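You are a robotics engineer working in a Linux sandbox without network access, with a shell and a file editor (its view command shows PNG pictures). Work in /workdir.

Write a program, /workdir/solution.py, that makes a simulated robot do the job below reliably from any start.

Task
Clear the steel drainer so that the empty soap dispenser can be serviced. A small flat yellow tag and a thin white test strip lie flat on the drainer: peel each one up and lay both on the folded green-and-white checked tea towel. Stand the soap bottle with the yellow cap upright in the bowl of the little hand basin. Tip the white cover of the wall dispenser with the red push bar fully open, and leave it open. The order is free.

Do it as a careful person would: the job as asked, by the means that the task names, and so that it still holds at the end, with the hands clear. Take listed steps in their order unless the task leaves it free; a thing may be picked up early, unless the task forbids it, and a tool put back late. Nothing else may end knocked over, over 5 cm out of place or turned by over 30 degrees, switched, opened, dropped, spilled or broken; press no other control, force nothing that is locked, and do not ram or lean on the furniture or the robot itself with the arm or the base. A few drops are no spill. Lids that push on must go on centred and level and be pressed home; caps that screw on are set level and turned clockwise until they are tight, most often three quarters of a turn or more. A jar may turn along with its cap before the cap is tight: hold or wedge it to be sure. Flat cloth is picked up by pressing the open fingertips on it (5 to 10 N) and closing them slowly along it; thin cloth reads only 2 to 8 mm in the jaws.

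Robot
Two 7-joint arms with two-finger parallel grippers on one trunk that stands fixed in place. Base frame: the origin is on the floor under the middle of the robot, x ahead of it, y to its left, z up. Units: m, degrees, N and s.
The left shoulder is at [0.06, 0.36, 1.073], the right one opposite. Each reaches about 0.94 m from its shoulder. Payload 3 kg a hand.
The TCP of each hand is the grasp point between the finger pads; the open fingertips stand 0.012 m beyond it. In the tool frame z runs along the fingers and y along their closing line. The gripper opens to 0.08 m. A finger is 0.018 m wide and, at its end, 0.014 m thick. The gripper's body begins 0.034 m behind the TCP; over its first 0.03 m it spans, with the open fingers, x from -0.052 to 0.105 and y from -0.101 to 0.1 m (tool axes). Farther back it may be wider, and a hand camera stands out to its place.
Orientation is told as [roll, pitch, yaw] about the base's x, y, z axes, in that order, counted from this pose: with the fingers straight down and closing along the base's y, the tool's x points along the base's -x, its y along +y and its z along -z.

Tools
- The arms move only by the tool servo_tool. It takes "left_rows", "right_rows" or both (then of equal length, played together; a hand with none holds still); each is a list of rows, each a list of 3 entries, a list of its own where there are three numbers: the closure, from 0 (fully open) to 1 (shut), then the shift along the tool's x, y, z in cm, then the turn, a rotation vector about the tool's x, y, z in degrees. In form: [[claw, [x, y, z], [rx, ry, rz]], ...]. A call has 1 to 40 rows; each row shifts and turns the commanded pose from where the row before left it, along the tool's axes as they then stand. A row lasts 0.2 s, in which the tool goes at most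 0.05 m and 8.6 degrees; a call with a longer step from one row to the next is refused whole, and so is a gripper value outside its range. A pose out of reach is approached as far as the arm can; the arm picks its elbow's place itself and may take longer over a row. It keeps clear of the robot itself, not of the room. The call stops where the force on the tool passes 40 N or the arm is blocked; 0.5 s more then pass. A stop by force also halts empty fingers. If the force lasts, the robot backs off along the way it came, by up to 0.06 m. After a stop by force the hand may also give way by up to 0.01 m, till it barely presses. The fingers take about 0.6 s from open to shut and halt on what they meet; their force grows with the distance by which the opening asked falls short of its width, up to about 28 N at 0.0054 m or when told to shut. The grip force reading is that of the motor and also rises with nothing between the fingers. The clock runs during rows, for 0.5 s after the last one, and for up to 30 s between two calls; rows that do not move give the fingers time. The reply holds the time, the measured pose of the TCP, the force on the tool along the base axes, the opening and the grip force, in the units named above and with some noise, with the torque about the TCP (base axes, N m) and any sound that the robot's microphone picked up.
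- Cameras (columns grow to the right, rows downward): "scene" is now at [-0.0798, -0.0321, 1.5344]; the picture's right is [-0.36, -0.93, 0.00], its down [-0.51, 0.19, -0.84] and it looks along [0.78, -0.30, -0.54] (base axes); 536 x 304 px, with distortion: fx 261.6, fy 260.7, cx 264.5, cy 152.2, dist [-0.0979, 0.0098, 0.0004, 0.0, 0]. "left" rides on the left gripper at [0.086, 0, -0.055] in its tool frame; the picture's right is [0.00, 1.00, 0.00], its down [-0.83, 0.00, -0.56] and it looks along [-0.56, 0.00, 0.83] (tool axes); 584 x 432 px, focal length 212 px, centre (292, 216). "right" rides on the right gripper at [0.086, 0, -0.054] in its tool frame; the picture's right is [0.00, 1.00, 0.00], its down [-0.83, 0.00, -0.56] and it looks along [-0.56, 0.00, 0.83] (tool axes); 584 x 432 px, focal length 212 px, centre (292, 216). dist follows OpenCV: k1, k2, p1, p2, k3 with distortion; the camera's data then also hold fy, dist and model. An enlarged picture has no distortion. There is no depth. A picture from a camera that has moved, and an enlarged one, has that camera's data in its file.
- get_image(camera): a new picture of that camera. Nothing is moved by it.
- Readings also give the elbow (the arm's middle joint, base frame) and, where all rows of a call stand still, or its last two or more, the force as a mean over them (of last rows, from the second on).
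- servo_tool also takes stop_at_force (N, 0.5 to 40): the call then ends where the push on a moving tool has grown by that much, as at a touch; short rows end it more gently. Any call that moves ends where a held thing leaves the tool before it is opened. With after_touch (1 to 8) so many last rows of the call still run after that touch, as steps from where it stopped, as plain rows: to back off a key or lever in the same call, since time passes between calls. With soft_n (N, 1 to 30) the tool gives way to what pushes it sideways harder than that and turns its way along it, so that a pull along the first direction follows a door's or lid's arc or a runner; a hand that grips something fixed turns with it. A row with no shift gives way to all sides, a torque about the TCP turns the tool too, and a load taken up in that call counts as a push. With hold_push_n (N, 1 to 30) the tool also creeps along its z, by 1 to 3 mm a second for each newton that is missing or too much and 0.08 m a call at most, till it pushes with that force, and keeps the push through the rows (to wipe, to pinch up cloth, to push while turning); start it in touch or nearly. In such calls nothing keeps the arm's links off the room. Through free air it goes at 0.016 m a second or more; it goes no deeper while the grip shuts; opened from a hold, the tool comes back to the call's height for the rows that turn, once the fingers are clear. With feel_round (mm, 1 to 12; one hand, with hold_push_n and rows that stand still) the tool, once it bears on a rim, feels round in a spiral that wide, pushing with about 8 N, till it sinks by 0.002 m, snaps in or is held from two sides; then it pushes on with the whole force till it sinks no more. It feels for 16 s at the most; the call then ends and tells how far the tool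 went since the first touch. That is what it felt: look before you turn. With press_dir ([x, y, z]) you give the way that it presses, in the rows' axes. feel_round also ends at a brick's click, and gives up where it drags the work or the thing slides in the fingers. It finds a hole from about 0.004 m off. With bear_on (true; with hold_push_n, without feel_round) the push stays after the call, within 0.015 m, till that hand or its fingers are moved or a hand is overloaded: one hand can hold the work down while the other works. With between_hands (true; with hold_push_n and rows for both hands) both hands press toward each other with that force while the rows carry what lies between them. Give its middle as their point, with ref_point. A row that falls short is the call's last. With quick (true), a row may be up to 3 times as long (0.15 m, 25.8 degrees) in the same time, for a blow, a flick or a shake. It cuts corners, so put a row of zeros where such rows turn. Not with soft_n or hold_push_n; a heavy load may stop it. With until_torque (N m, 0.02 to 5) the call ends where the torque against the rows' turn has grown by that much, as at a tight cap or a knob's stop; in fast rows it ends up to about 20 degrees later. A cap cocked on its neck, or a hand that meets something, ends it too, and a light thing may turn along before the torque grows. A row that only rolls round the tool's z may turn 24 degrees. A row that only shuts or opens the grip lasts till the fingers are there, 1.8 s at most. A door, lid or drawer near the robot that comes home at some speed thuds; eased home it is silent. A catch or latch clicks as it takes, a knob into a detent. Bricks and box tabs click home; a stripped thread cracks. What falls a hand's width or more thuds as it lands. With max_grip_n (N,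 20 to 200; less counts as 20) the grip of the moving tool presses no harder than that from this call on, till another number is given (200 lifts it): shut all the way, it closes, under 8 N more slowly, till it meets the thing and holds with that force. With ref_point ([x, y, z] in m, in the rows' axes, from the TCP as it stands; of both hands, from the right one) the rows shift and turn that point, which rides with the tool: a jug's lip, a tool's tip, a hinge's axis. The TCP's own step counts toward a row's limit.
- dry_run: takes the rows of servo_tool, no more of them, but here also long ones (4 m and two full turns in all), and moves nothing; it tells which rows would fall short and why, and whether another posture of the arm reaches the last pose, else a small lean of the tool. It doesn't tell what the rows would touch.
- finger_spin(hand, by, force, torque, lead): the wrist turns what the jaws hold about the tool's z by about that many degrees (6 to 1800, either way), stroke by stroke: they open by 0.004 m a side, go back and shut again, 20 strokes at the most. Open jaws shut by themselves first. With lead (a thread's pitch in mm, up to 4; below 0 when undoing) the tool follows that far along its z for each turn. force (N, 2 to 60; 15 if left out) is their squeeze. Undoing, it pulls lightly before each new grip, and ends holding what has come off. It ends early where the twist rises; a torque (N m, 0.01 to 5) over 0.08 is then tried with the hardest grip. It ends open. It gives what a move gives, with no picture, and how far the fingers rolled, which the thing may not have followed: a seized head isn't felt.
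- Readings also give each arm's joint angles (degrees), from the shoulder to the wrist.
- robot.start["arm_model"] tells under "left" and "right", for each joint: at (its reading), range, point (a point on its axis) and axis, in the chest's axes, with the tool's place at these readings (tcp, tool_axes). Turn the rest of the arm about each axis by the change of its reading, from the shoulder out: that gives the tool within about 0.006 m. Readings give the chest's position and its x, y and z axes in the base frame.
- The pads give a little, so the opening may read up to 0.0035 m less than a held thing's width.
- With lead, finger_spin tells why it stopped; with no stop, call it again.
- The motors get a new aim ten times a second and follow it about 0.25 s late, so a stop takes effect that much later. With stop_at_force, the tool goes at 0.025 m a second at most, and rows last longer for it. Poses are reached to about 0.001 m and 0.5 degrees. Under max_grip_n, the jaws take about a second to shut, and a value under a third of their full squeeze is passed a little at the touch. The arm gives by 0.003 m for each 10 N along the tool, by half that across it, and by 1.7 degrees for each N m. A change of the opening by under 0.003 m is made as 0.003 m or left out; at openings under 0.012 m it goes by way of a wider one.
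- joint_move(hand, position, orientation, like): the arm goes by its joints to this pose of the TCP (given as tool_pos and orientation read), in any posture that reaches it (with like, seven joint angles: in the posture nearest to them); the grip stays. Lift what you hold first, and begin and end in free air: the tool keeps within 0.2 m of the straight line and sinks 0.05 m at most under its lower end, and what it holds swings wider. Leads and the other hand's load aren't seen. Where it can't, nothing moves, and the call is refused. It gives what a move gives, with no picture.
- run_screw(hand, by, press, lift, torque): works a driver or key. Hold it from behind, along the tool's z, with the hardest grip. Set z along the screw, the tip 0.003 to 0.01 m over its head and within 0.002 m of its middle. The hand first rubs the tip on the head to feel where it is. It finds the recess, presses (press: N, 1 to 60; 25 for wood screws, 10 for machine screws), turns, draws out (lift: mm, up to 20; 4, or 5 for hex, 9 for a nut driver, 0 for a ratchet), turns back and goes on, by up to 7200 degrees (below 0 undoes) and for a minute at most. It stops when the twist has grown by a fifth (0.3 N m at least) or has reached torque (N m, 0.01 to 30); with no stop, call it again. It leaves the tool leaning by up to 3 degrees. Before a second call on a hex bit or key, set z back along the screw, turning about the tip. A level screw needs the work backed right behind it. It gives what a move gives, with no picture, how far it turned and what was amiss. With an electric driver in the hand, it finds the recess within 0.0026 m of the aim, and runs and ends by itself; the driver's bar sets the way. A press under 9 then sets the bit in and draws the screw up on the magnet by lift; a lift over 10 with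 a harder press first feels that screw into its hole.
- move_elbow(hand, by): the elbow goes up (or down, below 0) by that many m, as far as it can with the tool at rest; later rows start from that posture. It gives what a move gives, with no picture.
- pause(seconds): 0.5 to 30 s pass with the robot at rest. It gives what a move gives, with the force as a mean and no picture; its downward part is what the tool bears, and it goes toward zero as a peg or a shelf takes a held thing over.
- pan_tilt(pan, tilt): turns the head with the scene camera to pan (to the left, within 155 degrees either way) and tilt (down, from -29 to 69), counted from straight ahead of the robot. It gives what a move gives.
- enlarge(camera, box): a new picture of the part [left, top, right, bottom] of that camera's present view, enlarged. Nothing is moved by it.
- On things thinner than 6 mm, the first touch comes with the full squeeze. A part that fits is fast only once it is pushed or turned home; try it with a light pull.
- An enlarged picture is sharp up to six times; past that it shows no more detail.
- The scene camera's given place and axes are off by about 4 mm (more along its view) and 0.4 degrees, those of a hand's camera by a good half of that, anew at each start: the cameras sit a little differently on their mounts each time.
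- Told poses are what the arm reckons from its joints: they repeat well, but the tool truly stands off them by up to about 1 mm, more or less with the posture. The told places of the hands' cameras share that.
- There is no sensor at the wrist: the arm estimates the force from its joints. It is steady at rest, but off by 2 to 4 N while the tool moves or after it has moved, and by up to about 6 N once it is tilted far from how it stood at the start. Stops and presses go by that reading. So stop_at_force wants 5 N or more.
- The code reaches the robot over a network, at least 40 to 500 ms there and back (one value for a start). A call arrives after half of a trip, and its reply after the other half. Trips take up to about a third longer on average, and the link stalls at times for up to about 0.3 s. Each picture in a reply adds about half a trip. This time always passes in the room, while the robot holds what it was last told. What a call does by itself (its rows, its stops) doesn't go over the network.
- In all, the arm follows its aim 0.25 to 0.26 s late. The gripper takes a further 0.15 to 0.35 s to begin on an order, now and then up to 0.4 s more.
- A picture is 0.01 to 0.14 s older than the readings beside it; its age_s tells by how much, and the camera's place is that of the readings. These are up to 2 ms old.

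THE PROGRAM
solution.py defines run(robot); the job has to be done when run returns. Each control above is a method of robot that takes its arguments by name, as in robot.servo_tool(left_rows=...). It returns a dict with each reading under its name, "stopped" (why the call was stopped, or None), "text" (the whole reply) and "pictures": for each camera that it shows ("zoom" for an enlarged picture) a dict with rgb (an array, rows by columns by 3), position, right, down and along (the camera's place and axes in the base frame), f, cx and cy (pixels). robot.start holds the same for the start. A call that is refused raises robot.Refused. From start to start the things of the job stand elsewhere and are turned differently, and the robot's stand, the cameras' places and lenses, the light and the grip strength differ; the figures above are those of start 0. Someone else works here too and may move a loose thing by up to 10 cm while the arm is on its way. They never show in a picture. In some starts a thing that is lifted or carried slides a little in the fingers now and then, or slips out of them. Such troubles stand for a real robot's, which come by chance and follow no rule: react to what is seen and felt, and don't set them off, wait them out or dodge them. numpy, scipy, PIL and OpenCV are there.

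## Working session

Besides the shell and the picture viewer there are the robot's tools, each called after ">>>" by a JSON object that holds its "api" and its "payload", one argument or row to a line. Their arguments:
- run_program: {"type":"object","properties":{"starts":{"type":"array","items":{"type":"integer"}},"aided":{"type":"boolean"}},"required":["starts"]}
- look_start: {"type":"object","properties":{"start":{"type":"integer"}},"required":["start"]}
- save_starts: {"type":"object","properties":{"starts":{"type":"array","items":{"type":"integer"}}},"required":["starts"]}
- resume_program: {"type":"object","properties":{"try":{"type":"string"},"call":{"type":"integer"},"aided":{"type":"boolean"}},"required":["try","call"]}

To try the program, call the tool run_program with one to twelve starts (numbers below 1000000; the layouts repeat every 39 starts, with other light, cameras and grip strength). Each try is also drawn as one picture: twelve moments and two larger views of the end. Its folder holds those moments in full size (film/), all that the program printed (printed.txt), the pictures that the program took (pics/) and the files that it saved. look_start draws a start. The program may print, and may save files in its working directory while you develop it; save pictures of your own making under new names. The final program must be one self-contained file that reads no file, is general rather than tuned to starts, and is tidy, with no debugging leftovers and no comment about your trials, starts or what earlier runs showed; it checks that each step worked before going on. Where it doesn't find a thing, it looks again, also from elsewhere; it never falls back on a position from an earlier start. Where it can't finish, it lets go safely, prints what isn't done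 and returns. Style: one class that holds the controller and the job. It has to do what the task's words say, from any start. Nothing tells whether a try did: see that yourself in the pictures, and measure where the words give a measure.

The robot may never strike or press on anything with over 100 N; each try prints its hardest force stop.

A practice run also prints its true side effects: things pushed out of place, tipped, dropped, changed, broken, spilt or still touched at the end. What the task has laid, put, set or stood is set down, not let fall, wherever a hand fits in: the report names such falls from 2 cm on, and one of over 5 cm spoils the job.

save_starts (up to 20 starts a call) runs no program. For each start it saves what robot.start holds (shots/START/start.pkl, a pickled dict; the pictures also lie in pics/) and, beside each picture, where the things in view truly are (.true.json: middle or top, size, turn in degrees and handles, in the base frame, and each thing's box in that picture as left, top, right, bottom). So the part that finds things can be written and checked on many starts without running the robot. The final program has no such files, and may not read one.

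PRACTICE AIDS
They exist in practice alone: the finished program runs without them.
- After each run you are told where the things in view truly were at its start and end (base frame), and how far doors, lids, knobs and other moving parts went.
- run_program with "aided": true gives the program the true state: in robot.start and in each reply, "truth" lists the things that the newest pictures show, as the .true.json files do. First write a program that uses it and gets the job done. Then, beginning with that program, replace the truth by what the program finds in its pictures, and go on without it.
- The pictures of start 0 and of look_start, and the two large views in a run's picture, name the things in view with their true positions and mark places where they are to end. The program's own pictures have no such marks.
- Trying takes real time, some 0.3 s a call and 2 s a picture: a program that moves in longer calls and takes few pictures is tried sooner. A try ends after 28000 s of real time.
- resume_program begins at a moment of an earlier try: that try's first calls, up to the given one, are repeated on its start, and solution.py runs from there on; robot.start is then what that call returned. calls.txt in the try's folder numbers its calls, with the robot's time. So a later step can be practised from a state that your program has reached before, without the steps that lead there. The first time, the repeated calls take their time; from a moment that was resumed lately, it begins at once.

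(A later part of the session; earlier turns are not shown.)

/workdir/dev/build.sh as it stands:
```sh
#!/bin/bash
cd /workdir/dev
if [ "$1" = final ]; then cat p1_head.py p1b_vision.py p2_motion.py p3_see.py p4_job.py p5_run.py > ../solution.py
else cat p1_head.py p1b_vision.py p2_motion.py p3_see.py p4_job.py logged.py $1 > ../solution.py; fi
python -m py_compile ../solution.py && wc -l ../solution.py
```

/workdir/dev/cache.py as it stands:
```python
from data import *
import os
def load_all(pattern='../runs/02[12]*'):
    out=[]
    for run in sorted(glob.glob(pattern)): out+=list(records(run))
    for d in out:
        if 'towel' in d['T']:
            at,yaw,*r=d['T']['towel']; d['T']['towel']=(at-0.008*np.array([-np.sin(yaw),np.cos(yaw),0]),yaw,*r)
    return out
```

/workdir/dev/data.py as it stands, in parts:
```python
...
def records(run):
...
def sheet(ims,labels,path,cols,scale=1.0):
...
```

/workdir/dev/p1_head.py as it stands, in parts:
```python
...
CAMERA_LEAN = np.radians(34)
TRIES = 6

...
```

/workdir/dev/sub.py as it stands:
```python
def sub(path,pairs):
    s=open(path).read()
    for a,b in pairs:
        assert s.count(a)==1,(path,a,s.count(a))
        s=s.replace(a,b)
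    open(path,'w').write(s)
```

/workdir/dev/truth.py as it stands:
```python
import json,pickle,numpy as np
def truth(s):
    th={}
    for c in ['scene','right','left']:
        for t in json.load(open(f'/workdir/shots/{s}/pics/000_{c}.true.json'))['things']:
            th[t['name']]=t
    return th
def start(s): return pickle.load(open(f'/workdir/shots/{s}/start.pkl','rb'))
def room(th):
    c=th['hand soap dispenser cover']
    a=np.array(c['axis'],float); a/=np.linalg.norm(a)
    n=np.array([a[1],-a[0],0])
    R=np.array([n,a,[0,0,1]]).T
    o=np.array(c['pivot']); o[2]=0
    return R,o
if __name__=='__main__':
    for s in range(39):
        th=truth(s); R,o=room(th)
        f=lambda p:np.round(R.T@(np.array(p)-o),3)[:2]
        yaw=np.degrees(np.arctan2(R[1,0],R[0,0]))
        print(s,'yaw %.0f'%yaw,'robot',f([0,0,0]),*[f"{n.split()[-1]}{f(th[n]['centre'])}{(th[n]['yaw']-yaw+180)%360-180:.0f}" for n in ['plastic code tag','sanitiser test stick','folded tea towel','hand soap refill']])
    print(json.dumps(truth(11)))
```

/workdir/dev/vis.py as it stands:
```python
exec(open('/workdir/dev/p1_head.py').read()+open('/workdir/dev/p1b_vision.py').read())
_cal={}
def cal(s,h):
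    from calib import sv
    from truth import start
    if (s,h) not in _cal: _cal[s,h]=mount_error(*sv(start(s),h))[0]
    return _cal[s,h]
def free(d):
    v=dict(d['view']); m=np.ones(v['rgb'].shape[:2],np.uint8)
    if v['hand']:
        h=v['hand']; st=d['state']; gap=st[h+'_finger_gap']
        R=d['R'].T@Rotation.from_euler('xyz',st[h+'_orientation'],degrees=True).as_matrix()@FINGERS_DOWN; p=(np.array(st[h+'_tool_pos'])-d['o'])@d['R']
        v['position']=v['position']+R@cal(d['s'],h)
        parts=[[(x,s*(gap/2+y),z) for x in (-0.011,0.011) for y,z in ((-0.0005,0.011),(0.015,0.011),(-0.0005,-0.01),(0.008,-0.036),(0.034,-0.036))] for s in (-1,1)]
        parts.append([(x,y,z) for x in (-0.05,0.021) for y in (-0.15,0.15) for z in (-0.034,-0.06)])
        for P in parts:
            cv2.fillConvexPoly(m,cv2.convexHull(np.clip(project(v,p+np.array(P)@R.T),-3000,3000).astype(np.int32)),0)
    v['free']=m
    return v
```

```bash
cd /workdir/runs; for s in 16 19 28; do echo "=== $s"; grep -n -B8 -A3 "TROUBLE" 027_start$s/log.txt | cut -c1-220; done
```

```text
=== 16
108-  t170.2 joint r [-0.502   0.1121  1.5361] q [9, -25, 8, 70, 6, 125, -23] F [ 0.8  0.4 -1. ] g 0.0498 0.0 clr 0.110 dq 0 de 0.001
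109-  t171.6 joint r [-0.6651  0.3059  1.4795] q [31, -6, 16, 65, 13, 110, -17] F [ 1.3 -0.8 -1.6] g 0.0498 0.1 clr 0.103 dq 0 de 0.002
110-  t173.0 joint r [-0.6262  0.469   1.2755] q [31, 10, 17, 77, 3, 87, -4] F [ 1.   0.1 -1. ] g 0.0498 0.2 clr 0.122 dq 5 de 0.003
111-  t175.1 joint r [-0.6194  0.5297  1.0241] q [39, 26, 10, 89, -5, 65, 9] F [ 0.6 -0.4  1.9] g 0.0498 0.2 clr 0.132 dq 2 de 0.003
112-  t176.5 servo r [-0.6195  0.5296  1.0241] q [39, 26, 10, 89, -5, 65, 9] F [ 0.6 -0.3  1.9] g 0.0256 0.0 clr 0.132
113-    see #23 right strip 0.99 [-0.619  0.53   0.912] 267 err [2 1 0] -1 all [0.99, 0.58, 0.56]
114-  t178.3 servo r [-0.6185  0.5304  0.9688] q [39, 29, 10, 93, -6, 58, 9] F [ 0.9  0.6 -0.1] g 0.0256 0.2 clr 0.077
115-    see #24 right strip NONE all [0.69, 0.61, 0.61]
116:TROUBLE the hand does not see the strip where it was
117-=== END strip real 22 {'tag': 0, 'strip': 0, 'towel': 0, 'bottle': 0}
118-  t182.4 servo r [-0.6193  0.5303  1.0801] q [38, 24, 11, 84, -5, 72, 8] F [ 0.4 -0.4 -1.1] g 0.0256 0.0 clr 0.144
119-  t183.7 joint r [-0.5591  0.4431  1.223 ] q [34, 10, 10, 82, -3, 92, 4] F [ 0.8  0.4 -0.6] g 0.0256 0.1 clr 0.123 dq 1 de 0.001
=== 19
69-  t125.7 servo r [-0.5649  0.3003  0.9692] q [21, -8, 20, 143, 4, 44, -94] F [ 1.7 -1.4  0.5] g 0.0562 0.1 clr 0.085
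70-    see #16 right tag 0.64 [-0.566  0.301  0.912] 0 err [1 0 0] 2 all [0.64, 0.4, 0.4]
71-  t127.1 servo r [-0.5659  0.3011  0.9463] q [21, -5, 21, 144, 3, 40, -95] F [0.6 0.3 0.3] g 0.0562 0.0 clr 0.065
72-  t129.0 servo r [-0.5661  0.301   0.9292] q [21, -2, 21, 145, 0, 37, -93] F [ 1.7 -0.1 -0.3] g 0.0562 0.0 clr 0.049
73-  t130.8 servo r [-0.5662  0.301   0.9245] q [21, -2, 21, 145, 1, 36, -94] F [ 1.3  0.4 -0.1] g 0.0562 0.0 clr 0.045 stopped in row 6 (right hand): the force on the tool changed..
74-TOUCH 0.0004999999999999449
75-  t132.7 servo r [-0.5661  0.3009  0.9245] q [21, -2, 21, 145, 1, 37, -94] F [ 1.3  0.2 -0.4] g 0.0 21.0 clr 0.045
76-  t133.8 servo r [-0.5661  0.301   0.9584] q [22, -6, 20, 144, 3, 42, -95] F [ 1.1 -0.6 -0.1] g 0.0 21.2 clr 0.075
77:TROUBLE the tag is not in the fingers
78-=== END tag real 36 {'tag': 0, 'strip': 0, 'towel': 0, 'bottle': 0}
79-  t137.5 servo r [-0.566   0.3003  1.0797] q [22, -17, 18, 135, 6, 62, -98] F [ 1.2 -0.1 -1.4] g 0.0 21.4 clr 0.099
80-  t138.8 joint r [-0.5421  0.2804  1.1841] q [22, -22, 15, 124, 2, 79, -87] F [ 0.8  0.4 -0.3] g 0.0 20.8 clr 0.098 dq 1 de 0.002
--
91-PLAN right cost 0.16 room 0.032 play 20 3.4s
92-  t160.1 joint r [-0.4749  0.0251  1.4411] q [-16, -44, 12, 98, 5, 124, -51] F [ 1.4  0.  -0.3] g 0.0 21.4 clr 0.084 dq 1 de 0.003
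93-  t161.6 joint r [-0.458   0.1138  1.2859] q [-22, -44, 26, 120, 11, 108, -76] F [ 1.  -0.3 -0.9] g 0.0 20.9 clr 0.062 dq 2 de 0.009
94-  t163.1 joint r [-0.4628  0.1222  1.1059] q [-24, -42, 37, 142, 16, 92, -98] F [ 1.8 -0.3  0.4] g 0.0 20.9 clr 0.070 dq 1 de 0.005
95-  t164.4 joint r [-0.4843  0.1881  1.0609] q [-17, -36, 41, 145, 20, 75, -109] F [ 2.  -0.7 -0.2] g 0.0 21.0 clr 0.089 dq 1 de 0.003
96-  t165.7 joint r [-0.5207  0.2413  1.0239] q [-10, -30, 44, 148, 24, 57, -119] F [-0.6 -0.4  0.5] g 0.0 20.9 clr 0.097 dq 2 de 0.009
97-  t167.3 servo r [-0.5209  0.2413  1.0242] q [-10, -30, 44, 148, 24, 57, -119] F [ 0.9 -0.4  0.7] g 0.0562 0.0 clr 0.097
98-    see #22 right tag NONE all [0.39, 0.31]
99:TROUBLE the hand does not see the tag where it was
100-=== END tag real 23 {'tag': 0, 'strip': 0, 'towel': 0, 'bottle': 0}
101-  t171.4 servo r [-0.5209  0.2415  1.0793] q [-9, -34, 39, 143, 22, 66, -119] F [ 1.1 -0.4 -1. ] g 0.0562 0.1 clr 0.101
102-  t172.7 joint r [-0.4578  0.2277  1.1217] q [-15, -36, 34, 140, 22, 70, -100] F [ 0.4 -0.8  0.4] g 0.0562 0.2 clr 0.094 dq 0 de 0.001
=== 28
62-  t109.3 joint l [-0.5204  0.0477  1.1213] q [-50, 27, 114, 120, -49, 92, -58] F [ 4.  -0.6  1.3] g 0.0598 0.1 clr 0.200 dq 2 de 0.011
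63-  t110.9 joint l [-0.5989  0.0092  1.1791] q [-60, 40, 136, 132, -58, 82, -63] F [2.1 1.4 1.9] g 0.0598 0.1 clr 0.163 dq 3 de 0.012
64-  t113.2 joint l [-0.5012  0.1536  1.0982] q [-80, 47, 127, 139, -53, 77, -75] F [ 2.1 -0.7 -0.2] g 0.0598 0.0 clr 0.183 dq 2 de 0.012
65-  t114.7 joint l [-0.4865  0.2924  1.024 ] q [-100, 53, 117, 146, -48, 72, -86] F [ 2.1 -0.3 -1. ] g 0.0598 0.2 clr 0.142 dq 2 de 0.012
66-  t116.6 servo l [-0.4856  0.2931  1.0239] q [-100, 53, 117, 146, -48, 72, -86] F [ 1.9  0.6 -0.5] g 0.0557 0.0 clr 0.142
67-    see #15 left tag 0.95 [-0.485  0.295  0.912] 44 err [ 0 -1  0] 0 all [0.95]
68-  t118.5 servo l [-0.486   0.2952  0.9697] q [-97, 50, 109, 150, -54, 65, -85] F [ 2.2 -1.5  2.4] g 0.0557 0.0 clr 0.090
69-    see #16 left tag NONE all [0.44]
70:TROUBLE the hand does not see the tag where it was
71-=== END tag real 39 {'tag': 0, 'strip': 0, 'towel': 0, 'bottle': 0}
72-  t122.7 servo l [-0.4864  0.2952  1.0795] q [-100, 55, 124, 141, -44, 80, -88] F [ 1.6  0.4 -0.7] g 0.0557 0.1 clr 0.167
73-  t124.5 joint l [-0.3874  0.2741  1.0963] q [-74, 31, 102, 115, -38, 89, -71] F [ 2.7  0.9 -0.6] g 0.0557 0.1 clr 0.125 dq 0 de 0.001
```

```bash
cd /workdir/runs; grep -h "^PLAN" 027_*/log.txt | awk '{print $2,$4,$6,$8,$9}' | sort -k3 -n | head -12; echo; grep -h "^PLAN" 027_*/log.txt | awk '{print $2,$4,$6,$8,$9}' | sort -k4 -n | head -8; echo; grep -H " see " 027_*/log.txt | awk '{print $6,$5,$4,$1,$3}' | sort -n | head -40
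```

```text
right 0.74 0.011 26 2.7s
left 0.86 0.013 22 3.9s
right 0.84 0.016 10 0.3s
right 0.84 0.016 10 0.3s
right 0.84 0.016 20 0.3s
left 0.30 0.017 26 16.9s
left 0.30 0.017 29 11.8s
right 0.30 0.017 14 37.5s
right 0.30 0.017 17 23.2s
right 0.30 0.017 23 7.7s
right 0.30 0.017 24 18.8s
right 0.30 0.017 25 4.6s

right 0.84 0.016 10 0.3s
right 0.84 0.016 10 0.3s
left 1.12 0.028 13 5.1s
left 1.05 0.023 14 8.0s
right 0.30 0.017 14 37.5s
right 0.42 0.018 14 0.3s
right 0.00 0.019 15 0.3s
left 1.00 0.022 16 3.8s

NONE strip right 027_start16/log.txt: #24
NONE strip zoom 027_start2/log.txt: #10
NONE strip zoom 027_start2/log.txt: #11
NONE strip zoom 027_start2/log.txt: #12
NONE tag left 027_start28/log.txt: #16
NONE tag right 027_start19/log.txt: #22
NONE towel zoom 027_start2/log.txt: #4
NONE towel zoom 027_start2/log.txt: #5
see not does 027_start16/log.txt:TROUBLE hand
see not does 027_start19/log.txt:TROUBLE hand
see not does 027_start28/log.txt:TROUBLE hand
0.50 towel left 027_start28/log.txt: #32
0.54 towel right 027_start19/log.txt: #38
0.58 towel zoom 027_start2/log.txt: #35
0.59 tag right 027_start19/log.txt: #15
0.59 towel right 027_start4/log.txt: #28
0.60 towel zoom 027_start2/log.txt: #41
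0.60 towel zoom 027_start22/log.txt: #40
0.60 towel zoom 027_start26/log.txt: #30
0.61 tag left 027_start23/log.txt: #32
0.61 towel left 027_start17/log.txt: #35
0.61 towel zoom 027_start22/log.txt: #34
0.62 towel left 027_start22/log.txt: #32
0.62 towel left 027_start26/log.txt: #28
0.62 towel left 027_start3/log.txt: #25
0.62 towel zoom 027_start26/log.txt: #36
0.64 tag right 027_start19/log.txt: #16
0.64 towel left 027_start2/log.txt: #33
0.64 towel left 027_start22/log.txt: #33
0.64 towel right 027_start4/log.txt: #17
0.64 towel zoom 027_start3/log.txt: #27
0.64 towel zoom 027_start3/log.txt: #33
0.65 tag left 027_start17/log.txt: #35
0.65 towel left 027_start23/log.txt: #32
0.65 towel left 027_start24/log.txt: #25
0.65 towel left 027_start28/log.txt: #33
0.65 towel zoom 027_start17/log.txt: #37
0.65 towel zoom 027_start17/log.txt: #43
0.65 towel zoom 027_start4/log.txt: #30
0.66 tag right 027_start4/log.txt: #28
```

```bash
cd /workdir/dev; cat data.py; cat evalhand.py | head -60; cat devtools.py | head -40; grep -E "see|SURVEY|TROUBLE|WORK|PLAN" ../runs/027_start16/log.txt | cut -c1-250 | sed -n 14,45p
```

```text
import pickle,glob,cv2,numpy as np,sys
from truth import *
NAMES=dict(tag='plastic code tag',strip='sanitiser test stick',towel='folded tea towel',bottle='hand soap refill')
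def records(run):
    s=int(run.split('start')[-1]); R,o=room(truth(s%39))
    D=pickle.load(open(run+'/data.pkl','rb'))
    c=[d['truth'].get('hand soap dispenser cover') for d in D]; c=[x for x in c if x]
    if c: R,o=room({'hand soap dispenser cover':c[0]})
    ry=np.arctan2(R[1,0],R[0,0])
    for i,d in enumerate(D):
        p=dict(d['pic']); p['rgb']=cv2.imdecode(p['rgb'],1)
        d['pic']=p; d['R'],d['o']=R,o; d['id']=f"{run.split('/')[-1]}#{i}"; d['s']=s
        ax=np.array([p[a] for a in ('right','down','along')]).T
        d['view']=dict(p,position=(np.array(p['position'])-o)@R,axes=R.T@ax,hand=d['cam'] if d['cam'] in('left','right') else None)
        d['T']={}
        for k,n in NAMES.items():
            t=d['truth'].get(n)
            if t:
                q=(np.array(t['centre'])-o)@R; q[2]=t['foot_top_z'][0]; d['T'][k]=(q,np.radians(t['yaw'])-ry,n in d['seen'],t)
        yield d
def sheet(ims,labels,path,cols,scale=1.0):
    H=int(max(i.shape[0] for i in ims)*scale); W=int(max(i.shape[1] for i in ims)*scale)
    out=np.zeros((H*((len(ims)+cols-1)//cols),W*cols,3),np.uint8)
    for k,(im,l) in enumerate(zip(ims,labels)):
        if im.ndim==2: im=np.repeat(im[...,None],3,2)
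        im=cv2.resize(np.clip(np.nan_to_num(im),0,255).astype(np.uint8)[:,:,::-1],None,fx=scale,fy=scale,interpolation=cv2.INTER_AREA)[:H,:W]
        y,x=H*(k//cols),W*(k%cols); out[y:y+im.shape[0],x:x+im.shape[1]]=im
        cv2.putText(out,l,(x+3,y+12),0,0.4,(0,255,255),1)
    cv2.imwrite(path,out)
if __name__=='__main__':
    D=list(records(sys.argv[1]))
    print([(d['kind'],d['pic']['rgb'].shape[:2],round(d['pic']['f'])) for d in D])
    sheet([d['pic']['rgb'] for d in D],[d['id'][-3:]+d['kind'] for d in D],'/workdir/view/d.png',6,0.5)
import sys,time
from cache import *
from vis import *
np.set_printoptions(precision=1,suppress=True)
pat=sys.argv[2] if len(sys.argv)>2 else '../runs/02[12]*'
rng=np.random.default_rng(0)
name=sys.argv[1]
kinds={'tag':['look tag','after tag'],'strip':['look strip','after strip'],'towel':['look towel','after tag','after strip'],'bottle':['look bottle','after bottle']}[name]
rows=[]
for d in load_all(pat):
    if d['kind'] in kinds and name in d['T']:
        v=free(d); at,yaw=d['T'][name][:2]; t0=time.time()
        c=candidates(v,name,at+np.append(rng.uniform(-0.02,0.02,2),0),0.13)
        th,fs=sharpen(v,name,c[0][1]); e=(th.at-at)@turn(2,yaw)*1000
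        false=[s for s,t in c if np.linalg.norm(t.at-at)>0.02]
        rows.append((c[0][0],f"{d['id'][9:]:7}{d['kind']:13} s {c[0][0]:.2f} fine {fs:.2f} false {max(false+[0]):.2f} err {e[0]:.1f} {e[1]:.1f} yaw {np.degrees(wrap(th.yaw-yaw,np.radians(LOOKS[name][2]))):.1f} t {time.time()-t0:.1f}",np.hypot(*e[:2]),max(false+[0]),fs))
print(name,len(rows),'err median %.1f'%np.median([r[2] for r in rows]),'score median %.2f'%np.median([r[0] for r in rows]))
rows=[r+(r[0]-r[3],) for r in rows]
show=set()
for k,sg in ((0,1),(2,-1),(3,-1),(5,1)): show|=set(r[1] for r in sorted(rows,key=lambda r:sg*r[k])[:4])
print('\n'.join(sorted(show)))

import time, pickle
np.set_printoptions(precision=4, suppress=True, linewidth=200)
class Dev(Job):
    def __init__(self, robot):
        super().__init__(robot); self.th={}; self.note(robot.start); self.log=[]
    def note(self,d):
        for t in d.get('truth') or []: self.th[t['name']]=t
    def call(self,control,**a):
        q0={h:self.state[h+'_joint angles'] for h in HANDS}
        d=super().call(control,**a); self.note(d)
        h=a.get('hand') or ('left' if 'left_rows' in a else 'right' if 'right_rows' in a else None)
        if h and control!='dry_run':
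            ex=[l for l in d['text'].split('\n') if not l.startswith(('left_','right_','t:','chest','head','right joints allow','left joints allow'))]
            ex=[e[:60]+'..' if 'changed by as much' in e else e for e in ex]
            dq=''
            if 'like' in a: dq=' dq %.0f'%np.abs(np.array(a['like'])-d[h+'_joint angles']).max()
            print('  t%.1f'%d['t'],control[:5],h[0],self.pose(h)[0],'q',np.round(d[h+'_joint angles']).astype(int).tolist(),'F',np.round(np.array(d[h+'_force'])@self.axes,1),'g',d[h+'_finger_gap'],d[h+'_finger_force'],'clr %.3f'%self.clearance(h,self.joints(h)[None],True)[0]+dq,*ex)
        return d
    def true_room(self):
        c=self.th['hand soap dispenser cover']; a=unit(c['axis'])
        self.axes=np.array([[a[1],-a[0],0],a,[0,0,1]]).T; self.origin=np.array(c['pivot'])*[1,1,0]
    def thing(self,n):
        t=[v for k,v in self.th.items() if n in k][0]
        return self.in_room(t['centre']),np.radians(t.get('yaw',0))-np.arctan2(self.axes[1,0],self.axes[0,0]),t
    def show(self,n):
        p,y,t=self.thing(n); print('     TRUE',n,p,'yaw %.0f'%np.degrees(y),'tilt',t.get('tilt'),'now',t.get('now'),t.get('foot_top_z'))
    def img(self,c): return self.call('get_image',camera=c)['pictures'][c]
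    see #13 zoom tag 1.00 [-0.586  0.234  0.912] 8 err [-1 -1  0] -2 all [1.0, 0.28, 0.22]
    see #14 zoom strip 0.97 [-0.62   0.53   0.912] 266 err [0 1 0] -2 all [0.97, 0.46, 0.39]
SURVEY {'towel': ([-0.282, 0.543, 0.912], 67, 'err [4 4 1] -1'), 'tag': ([-0.586, 0.234, 0.912], 8, 'err [-1 -1  0] -2'), 'strip': ([-0.62, 0.53, 0.912], 266, 'err [0 1 0] -2'), 'bottle': ([-0.171, -0.105, 0.78], -35, 'err [ 2 -1  0] 0')} 0.0 {'bottl
=== WORK tag
PLAN right cost 0.15 room 0.032 play 17 4.4s
    see #15 right tag 0.99 [-0.586  0.235  0.912] 10 err [-1  0  0] 0 all [0.99]
    see #16 right tag 0.99 [-0.585  0.235  0.912] 10 err [0 0 0] 0 all [0.99, 0.4, 0.4]
    see #17 right towel 0.76 [-0.285  0.54   0.912] 66 err [1 1 1] -2 all [0.77, 0.76, 0.7]
PLAN right cost 0.21 room 0.061 play 32 0.0s
    see #18 right towel 0.85 [-0.286  0.539  0.912] 68 err [0 0 1] 0 all [0.85, 0.67, 0.64]
    see #18 right tag 1.00 [-0.279  0.503  0.929] 350 err [1 0 0] -1 all [1.0, 0.25]
    see #19 zoom towel 0.79 [-0.284  0.542  0.912] 67 err [2 3 1] -1 all [0.79, 0.61, 0.6]
    see #20 zoom bottle 0.97 [-0.171 -0.105  0.78 ] -35 err [ 2 -1  0] 0 all [0.97, 0.3, 0.27]
    see #21 zoom tag 0.98 [-0.281  0.503  0.929] 350 err [0 0 0] -1 all [0.98, 0.15, 0.15]
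    see #22 zoom strip 0.97 [-0.62   0.53   0.912] 266 err [1 2 0] -2 all [0.97, 0.42, 0.39]
SURVEY {'towel': ([-0.284, 0.542, 0.912], 67, 'err [2 3 1] -1'), 'strip': ([-0.62, 0.53, 0.912], 266, 'err [1 2 0] -2'), 'bottle': ([-0.171, -0.105, 0.78], -35, 'err [ 2 -1  0] 0'), 'tag': ([-0.281, 0.503, 0.929], 350, 'err [0 0 0] -1')} 0.0 {'tag', 
=== WORK strip
PLAN right cost 0.67 room 0.032 play 24 2.2s
    see #23 right strip 0.99 [-0.619  0.53   0.912] 267 err [2 1 0] -1 all [0.99, 0.58, 0.56]
    see #24 right strip NONE all [0.69, 0.61, 0.61]
TROUBLE the hand does not see the strip where it was
    see #25 zoom towel 0.78 [-0.284  0.542  0.912] 67 err [2 3 1] -1 all [0.78, 0.61, 0.59]
    see #26 zoom bottle 0.97 [-0.171 -0.105  0.78 ] -35 err [ 2 -1  0] 0 all [0.97, 0.29, 0.26]
    see #27 zoom tag 0.98 [-0.282  0.503  0.929] 350 err [-1  0  0] -1 all [0.98, 0.15, 0.15]
    see #29 zoom strip 0.96 [-0.563  0.478  0.912] 267 err [1 1 0] -1 all [0.96, 0.39, 0.36]
SURVEY {'towel': ([-0.284, 0.542, 0.912], 67, 'err [2 3 1] -1'), 'bottle': ([-0.171, -0.105, 0.78], -35, 'err [ 2 -1  0] 0'), 'tag': ([-0.282, 0.503, 0.929], 350, 'err [-1  0  0] -1'), 'strip': ([-0.563, 0.478, 0.912], 267, 'err [1 1 0] -1')} 0.0 {'t
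=== WORK strip
PLAN right cost 0.67 room 0.039 play 23 1.1s
    see #30 right strip 1.00 [-0.562  0.478  0.912] 269 err [2 1 0] 1 all [1.0, 0.67, 0.65]
    see #31 right strip 1.00 [-0.562  0.48   0.912] 268 err [2 3 0] 0 all [1.0, 0.61, 0.6]
    see #32 right towel 0.66 [-0.282  0.543  0.912] 67 err [4 4 1] -1 all [0.66, 0.55, 0.55]
    see #32 right tag 0.97 [-0.279  0.503  0.929] 350 err [2 0 0] -1 all [0.97, 0.48, 0.41]
```

```bash
cd /workdir/dev; grep -E "see|SURVEY|TROUBLE|WORK|PLAN" ../runs/027_start19/log.txt | cut -c1-290 | sed -n 14,45p; echo;  grep -E "see|SURVEY|TROUBLE|WORK|PLAN" ../runs/027_start28/log.txt | cut -c1-290 | sed -n 14,40p
```

```text
    see #13 zoom tag 0.99 [-0.569  0.301  0.912] -2 err [-2  0  0] -0 all [0.99, 0.16, 0.16]
    see #14 zoom strip 0.96 [-0.635  0.586  0.912] 245 err [-3  3  0] 1 all [0.96, 0.48, 0.46]
SURVEY {'towel': ([-0.213, 0.352, 0.912], 32, 'err [2 3 1] -0'), 'tag': ([-0.569, 0.301, 0.912], -2, 'err [-2  0  0] -0'), 'strip': ([-0.635, 0.586, 0.912], 245, 'err [-3  3  0] 1'), 'bottle': ([-0.172, -0.106, 0.78], -34, 'err [1 0 0] 0')} 0.0 {'bottle'} real 12
=== WORK tag
PLAN right cost 0.16 room 0.044 play 29 1.5s
    see #15 right tag 0.59 [-0.565  0.3    0.912] -2 err [ 1 -1  0] -0 all [0.59]
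    see #16 right tag 0.64 [-0.566  0.301  0.912] 0 err [1 0 0] 2 all [0.64, 0.4, 0.4]
TROUBLE the tag is not in the fingers
    see #17 zoom towel 0.93 [-0.213  0.352  0.912] 32 err [2 3 1] -0 all [0.93, 0.75, 0.74]
    see #18 zoom bottle 0.98 [-0.171 -0.106  0.78 ] -34 err [1 0 0] 0 all [0.98, 0.31, 0.3]
    see #20 zoom tag 1.00 [-0.521  0.242  0.912] 0 err [-3  0  0] -0 all [1.0, 0.22, 0.18]
    see #21 zoom strip 0.95 [-0.635  0.584  0.912] 244 err [-3  1  0] -0 all [0.95, 0.49, 0.47]
SURVEY {'towel': ([-0.213, 0.352, 0.912], 32, 'err [2 3 1] -0'), 'strip': ([-0.635, 0.584, 0.912], 244, 'err [-3  1  0] -0'), 'bottle': ([-0.171, -0.106, 0.78], -34, 'err [1 0 0] 0'), 'tag': ([-0.521, 0.242, 0.912], 0, 'err [-3  0  0] -0')} 0.0 {'tag', 'bottle'} real 18
=== WORK tag
PLAN right cost 0.16 room 0.032 play 20 3.4s
    see #22 right tag NONE all [0.39, 0.31]
TROUBLE the hand does not see the tag where it was
    see #23 zoom towel 0.93 [-0.213  0.352  0.912] 32 err [2 3 1] -0 all [0.93, 0.74, 0.74]
    see #24 zoom bottle 0.97 [-0.171 -0.105  0.78 ] -33 err [1 0 0] 0 all [0.97, 0.32, 0.31]
    see #26 zoom tag 1.00 [-0.52   0.242  0.912] -2 err [-2  0  0] -2 all [1.0, 0.22, 0.21]
    see #27 zoom strip 0.97 [-0.635  0.586  0.912] 245 err [-3  3  0] 1 all [0.97, 0.53, 0.45]
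SURVEY {'towel': ([-0.213, 0.352, 0.912], 32, 'err [2 3 1] -0'), 'strip': ([-0.635, 0.586, 0.912], 245, 'err [-3  3  0] 1'), 'bottle': ([-0.171, -0.105, 0.78], -33, 'err [1 0 0] 0'), 'tag': ([-0.52, 0.242, 0.912], -2, 'err [-2  0  0] -2')} 0.0 {'bottle'} real 22
=== WORK tag
PLAN right cost 0.16 room 0.032 play 21 2.3s
    see #28 right tag 1.00 [-0.52   0.242  0.912] 0 err [-2  0  0] -0 all [1.0, 0.3]
    see #29 right tag 1.00 [-0.52   0.242  0.912] 0 err [-1  1  0] -0 all [1.0, 0.4, 0.4]
    see #30 right towel 0.68 [-0.211  0.349  0.912] 31 err [4 0 1] -1 all [0.68, 0.58, 0.54]
PLAN right cost 0.20 room 0.061 play 60 0.0s
    see #31 right towel 0.84 [-0.216  0.351  0.912] 32 err [-1  2  1] -0 all [0.84, 0.68, 0.68]
    see #31 right tag 0.99 [-0.212  0.311  0.929] 376 err [0 0 0] -0 all [0.99, 0.3, 0.24]
    see #32 zoom towel 0.81 [-0.214  0.352  0.912] 33 err [1 3 1] 1 all [0.81, 0.66, 0.62]
    see #33 zoom bottle 0.97 [-0.171 -0.106  0.78 ] -34 err [1 0 0] 0 all [0.97, 0.31, 0.28]

    see #13 zoom tag 0.98 [-0.486  0.293  0.912] 44 err [-1 -2  0] 0 all [0.98, 0.07, 0.05]
    see #14 zoom strip 0.93 [-0.6    0.442  0.912] 110 err [-2 -1  0] 1 all [0.93, 0.4, 0.4]
SURVEY {'towel': ([-0.316, 0.693, 0.912], 33, 'err [2 3 1] -2'), 'tag': ([-0.486, 0.293, 0.912], 44, 'err [-1 -2  0] 0'), 'strip': ([-0.6, 0.442, 0.912], 110, 'err [-2 -1  0] 1'), 'bottle': ([-0.166, -0.104, 0.78], -71, 'err [0 0 0] 0')} 0.0 {'bottle'} real 13
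=== WORK tag
PLAN left cost 0.12 room 0.044 play 22 4.1s
    see #15 left tag 0.95 [-0.485  0.295  0.912] 44 err [ 0 -1  0] 0 all [0.95]
    see #16 left tag NONE all [0.44]
TROUBLE the hand does not see the tag where it was
    see #17 zoom towel 0.88 [-0.316  0.692  0.912] 33 err [2 2 1] -2 all [0.88, 0.72, 0.7]
    see #18 zoom bottle 0.96 [-0.166 -0.104  0.78 ] -71 err [0 0 0] 0 all [0.96, 0.34, 0.34]
    see #20 zoom tag 0.99 [-0.503  0.348  0.912] 48 err [-2 -3  0] 0 all [0.99, 0.09, 0.05]
    see #21 zoom strip 0.93 [-0.601  0.442  0.912] 109 err [-3 -1  0] 0 all [0.93, 0.51, 0.44]
SURVEY {'towel': ([-0.316, 0.692, 0.912], 33, 'err [2 2 1] -2'), 'strip': ([-0.601, 0.442, 0.912], 109, 'err [-3 -1  0] 0'), 'bottle': ([-0.166, -0.104, 0.78], -71, 'err [0 0 0] 0'), 'tag': ([-0.503, 0.348, 0.912], 48, 'err [-2 -3  0] 0')} 0.0 {'bottle'} real 18
=== WORK tag
PLAN left cost 0.37 room 0.044 play 21 6.4s
    see #22 left tag 0.99 [-0.5    0.35   0.912] 48 err [ 0 -1  0] 0 all [0.99, 0.4]
    see #23 left tag 0.99 [-0.5    0.35   0.912] 48 err [ 0 -1  0] 0 all [0.99, 0.45, 0.44]
    see #24 left towel 0.71 [-0.318  0.692  0.912] 32 err [0 2 1] -3 all [0.71, 0.68, 0.67]
PLAN left cost 0.16 room 0.061 play 36 0.0s
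    see #25 left towel 0.86 [-0.316  0.69   0.912] 31 err [2 0 1] -4 all [0.86, 0.66, 0.65]
    see #25 left tag 0.99 [-0.283  0.674  0.929] 48 err [ 1 -1  0] 1 all [0.99, 0.27]
    see #26 zoom towel 0.75 [-0.316  0.691  0.912] 33 err [2 1 1] -2 all [0.75, 0.63, 0.59]
    see #27 zoom bottle 0.95 [-0.166 -0.104  0.78 ] -71 err [0 0 0] 0 all [0.95, 0.35, 0.33]
    see #28 zoom tag 0.96 [-0.287  0.673  0.929] 46 err [-3 -2  0] -1 all [0.96, 0.17, 0.15]
    see #29 zoom strip 0.94 [-0.6    0.439  0.912] 109 err [-2 -3  0] 0 all [0.94, 0.43, 0.38]
SURVEY {'towel': ([-0.316, 0.691, 0.912], 33, 'err [2 1 1] -2'), 'strip': ([-0.6, 0.439, 0.912], 109, 'err [-2 -3  0] 0'), 'bottle': ([-0.166, -0.104, 0.78], -71, 'err [0 0 0] 0'), 'tag': ([-0.287, 0.673, 0.929], 46, 'err [-3 -2  0] -1')} 0.0 {'towel', 'bottle', 'tag'} real 21
=== WORK strip
```

```bash
cd /workdir/dev; cat > show.py <<'E'
import sys
from data import *
ims=[];labs=[]
for a in sys.argv[1:]:
    run,ids=a.split('#'); D=list(records('../runs/'+run))
    for i in ids.split(','):
        d=D[int(i)]; ims.append(cv2.resize(d['pic']['rgb'],(584,432))); labs.append(d['id'])
sheet(ims,labs,'/workdir/view/d.png',3 if len(ims)>4 else 2,0.8 if len(ims)>4 else 1)
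E
python show.py 027_start19#15,16,22,28 027_start28#16 027_start16#24
```

```text
(no output)
```

View /workdir/view/d.png

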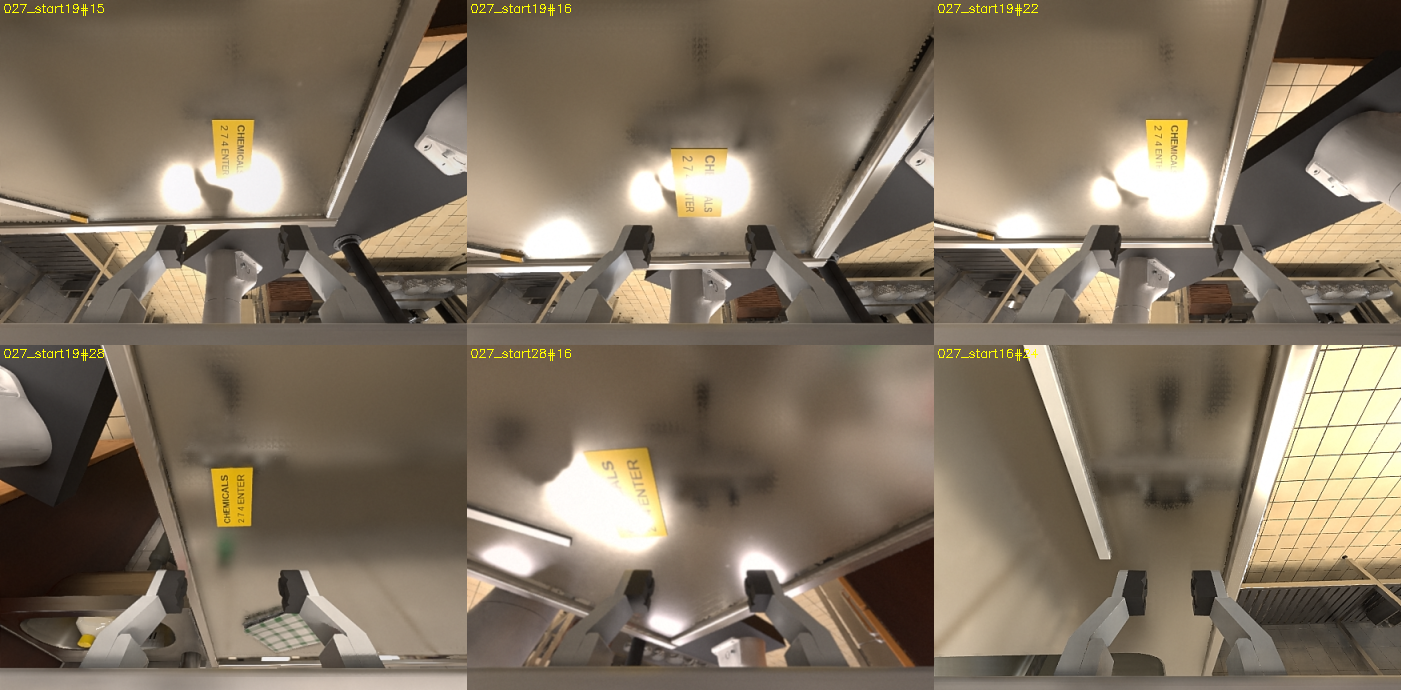

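```bash
cd /workdir/dev; cat slips.py; python slips.py 2>&1 | tail -50
```

```text
import glob,re,sys
for f in sorted(glob.glob('/workdir/runs/02[12]*/printed.txt')+glob.glob('/workdir/runs/*/log.txt')):
    L=[l for l in open(f) if l.startswith('  t') or 'WORK' in l]
    for i,l in enumerate(L):
        if 'left the tool' in l:
            w=[x for x in L[:i] if 'WORK' in x][-1].split()[-1]
            g=[k for k in range(i) if re.search(r' g 0\.0\d+ [2-9]\d\.',L[k])]
            k=i
            while k-1 in g: k-=1
            t=lambda s:float(s.split()[0][1:]); p=lambda s:re.search(r'\[(.*?)\]',s)[1]
            print(f.split('/')[-2],w,'dt %.1f'%(t(l)-t(L[k])),'from',p(L[k]),'at',p(l),re.search(r'row \d+',l)[0])
022_start17 tag dt 5.4 from -0.5483  0.516   0.9244 at -0.2325  0.5452  0.9584 row 16
022_start20 bottle dt 2.9 from -0.3513  0.4099  1.0536 at -0.311   0.2995  1.0889 row 6
022_start20 tag dt 5.0 from -0.5573  0.2429  0.9247 at -0.2901  0.438   0.9574 row 17
022_start20 strip dt 3.5 from -0.5597  0.5433  0.9272 at -0.3978  0.5615  0.9616 row 9
022_start25 tag dt 6.5 from -0.3969  0.2244  0.9243 at -0.2622  0.5789  0.9563 row 1
022_start37 tag dt 6.0 from -0.4926  0.2322  0.9273 at -0.2523  0.5798  0.9617 row 22
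022_start8 tag dt 4.2 from -0.4752  0.3388  0.9239 at -0.2563  0.3597  0.9594 row 12
026_start10 tag dt 0.0 from -0.615   0.3132  0.9585 at -0.615   0.3132  0.9585 row 1
026_start20 tag dt 7.5 from -0.5617  0.2405  0.9245 at -0.1475  0.5882  0.9609 row 28
027_start17 tag dt 3.8 from -0.5475  0.5181  0.9243 at -0.3596  0.5304  0.9578 row 10
027_start17 tag dt 7.4 from -0.4787  0.4908  0.9243 at -0.2255  0.5412  0.9589 row 1
027_start21 tag dt 2.6 from -0.6131  0.5096  0.9243 at -0.5604  0.5652  0.9598 row 5
027_start21 tag dt 5.0 from -0.5692  0.565   0.9246 at -0.4756  0.6578  0.9582 row 1
027_start22 tag dt 4.8 from -0.6183  0.2956  0.9273 at -0.3592  0.4881  0.9611 row 17
027_start23 bottle dt 1.3 from -0.3161  0.2151  1.0535 at -0.3163  0.2146  1.0872 row 2
```

```bash
cd /workdir/runs; grep -B12 -A12 "TROUBLE" 027_start23/log.txt | cut -c1-200 | head -40; ls 027_start23; cat 027_start23/printed.txt
```

```text
PLAN right cost 0.30 room 0.017 play 23 7.7s
  t47.0 joint r [-0.3093 -0.3299  1.3327] q [-6, 0, 6, 81, 5, 90, -25] F [ 0.5  2.  -1. ] g 0.08 0.1 clr 0.094 dq 14 de 0.000
  t48.8 joint r [-0.2303 -0.1227  1.2779] q [28, 16, -13, 73, 10, 76, -20] F [ 0.1  0.  -1.9] g 0.08 0.2 clr 0.051 dq 2 de 0.002
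  t50.3 joint r [-0.3226  0.2052  1.1419] q [49, 38, -8, 57, 10, 71, -18] F [ 1.5 -1.6 -0.8] g 0.08 0.0 clr 0.098 dq 1 de 0.002
  t51.8 servo r [-0.3224  0.2043  1.1423] q [49, 38, -8, 57, 10, 71, -19] F [ 1.4 -1.3 -1.6] g 0.07 0.0 clr 0.100
    see #8 right bottle 1.00 [-0.316  0.214  0.912] 0 err [2 2 0] 0 all [1.0, 0.47]
  t53.9 servo r [-0.3174  0.2136  1.0981] q [49, 40, -7, 60, 10, 66, -19] F [ 2.   0.3 -0.6] g 0.07 0.0 clr 0.054
    see #9 right bottle 0.98 [-0.316  0.214  0.912] 1 err [2 3 0] 0 all [0.98, 0.62, 0.5]
  t55.4 servo r [-0.3147  0.2144  1.0747] q [49, 41, -7, 62, 10, 63, -20] F [ 2.6  0.8 -0.6] g 0.07 0.1 clr 0.033
  t57.1 servo r [-0.3163  0.215   1.0534] q [49, 41, -7, 65, 10, 60, -20] F [ 1.2  0.7 -1.6] g 0.07 0.2 clr 0.016
  t59.6 servo r [-0.3161  0.2151  1.0535] q [49, 41, -7, 65, 10, 60, -20] F [ 3.3  0.7 -0.5] g 0.0267 34.0 clr 0.017
  t60.9 servo r [-0.3163  0.2146  1.0872] q [48, 40, -7, 61, 9, 64, -19] F [ 1.4 -0.1 -1.7] g 0.0 25.3 clr 0.044 stopped in row 2 (right hand): the held thing left the tool; the commanded pose is now 
TROUBLE the bottle is not in the fingers
=== END bottle real 37 {'tag': 0, 'strip': 0, 'towel': 0, 'bottle': 0}
  t65.0 joint r [-0.3027 -0.0179  1.3017] q [42, 18, -13, 64, -2, 89, -26] F [ 0.8  0.9 -0.7] g 0.0 25.6 clr 0.069 dq 2 de 0.003
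  t66.5 joint r [-0.4178 -0.2806  1.4566] q [35, -5, -17, 67, -15, 112, -32] F [-0.7 -0.3 -2.5] g 0.0 25.7 clr 0.160 dq 3 de 0.002
  t68.8 joint r [-0.4251 -0.3794  1.4146] q [8, -10, -8, 78, -8, 109, -31] F [ 1.   1.2 -0.8] g 0.0 26.0 clr 0.167 dq 0 de 0.001
  t70.3 joint r [-0.4561 -0.4631  1.3715] q [-14, -15, -1, 90, 0, 105, -30] F [-0.4  1.5  0.1] g 0.0 25.7 clr 0.160 dq 1 de 0.001
    see #10 zoom towel 0.93 [-0.172  0.597  0.912] 9 err [4 0 1] -0 all [0.93, 0.72, 0.72]
    see #12 zoom bottle 0.98 [-0.318  0.211  0.912] 1 err [0 0 0] 0 all [0.98, 0.29, 0.25]
    see #13 zoom tag 0.99 [-0.474  0.277  0.912] 8 err [0 0 0] 1 all [0.99, 0.26, 0.26]
    see #14 zoom strip 0.94 [-0.391  0.316  0.912] 262 err [-1  0  0] -0 all [0.94, 0.48, 0.47]
SURVEY {'towel': ([-0.172, 0.597, 0.912], 9, 'err [4 0 1] -0'), 'tag': ([-0.474, 0.277, 0.912], 8, 'err [0 0 0] 1'), 'strip': ([-0.391, 0.316, 0.912], 262, 'err [-1  0  0] -0'), 'bottle': ([-0.318, 0.
=== WORK bottle
PLAN right cost 0.30 room 0.017 play 25 4.6s
calls.txt
data.pkl
film
film.png
log.txt
pics
printed.txt
solution.py
Trouble: the bottle is not in the fingers.
The job is done.
room err [2.5 0.4] yaw -0.02 -> [ 0.3 -0.9]  -> [ 0.9 -1. ]  | []
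```

```bash
cd /workdir/dev; python - <<'E'
from sub import sub
sub('p1_head.py',[("TRIES = 6","TRIES = 8                   # for each step")])
E
./build.sh
```

```text
1365 ../solution.py
```

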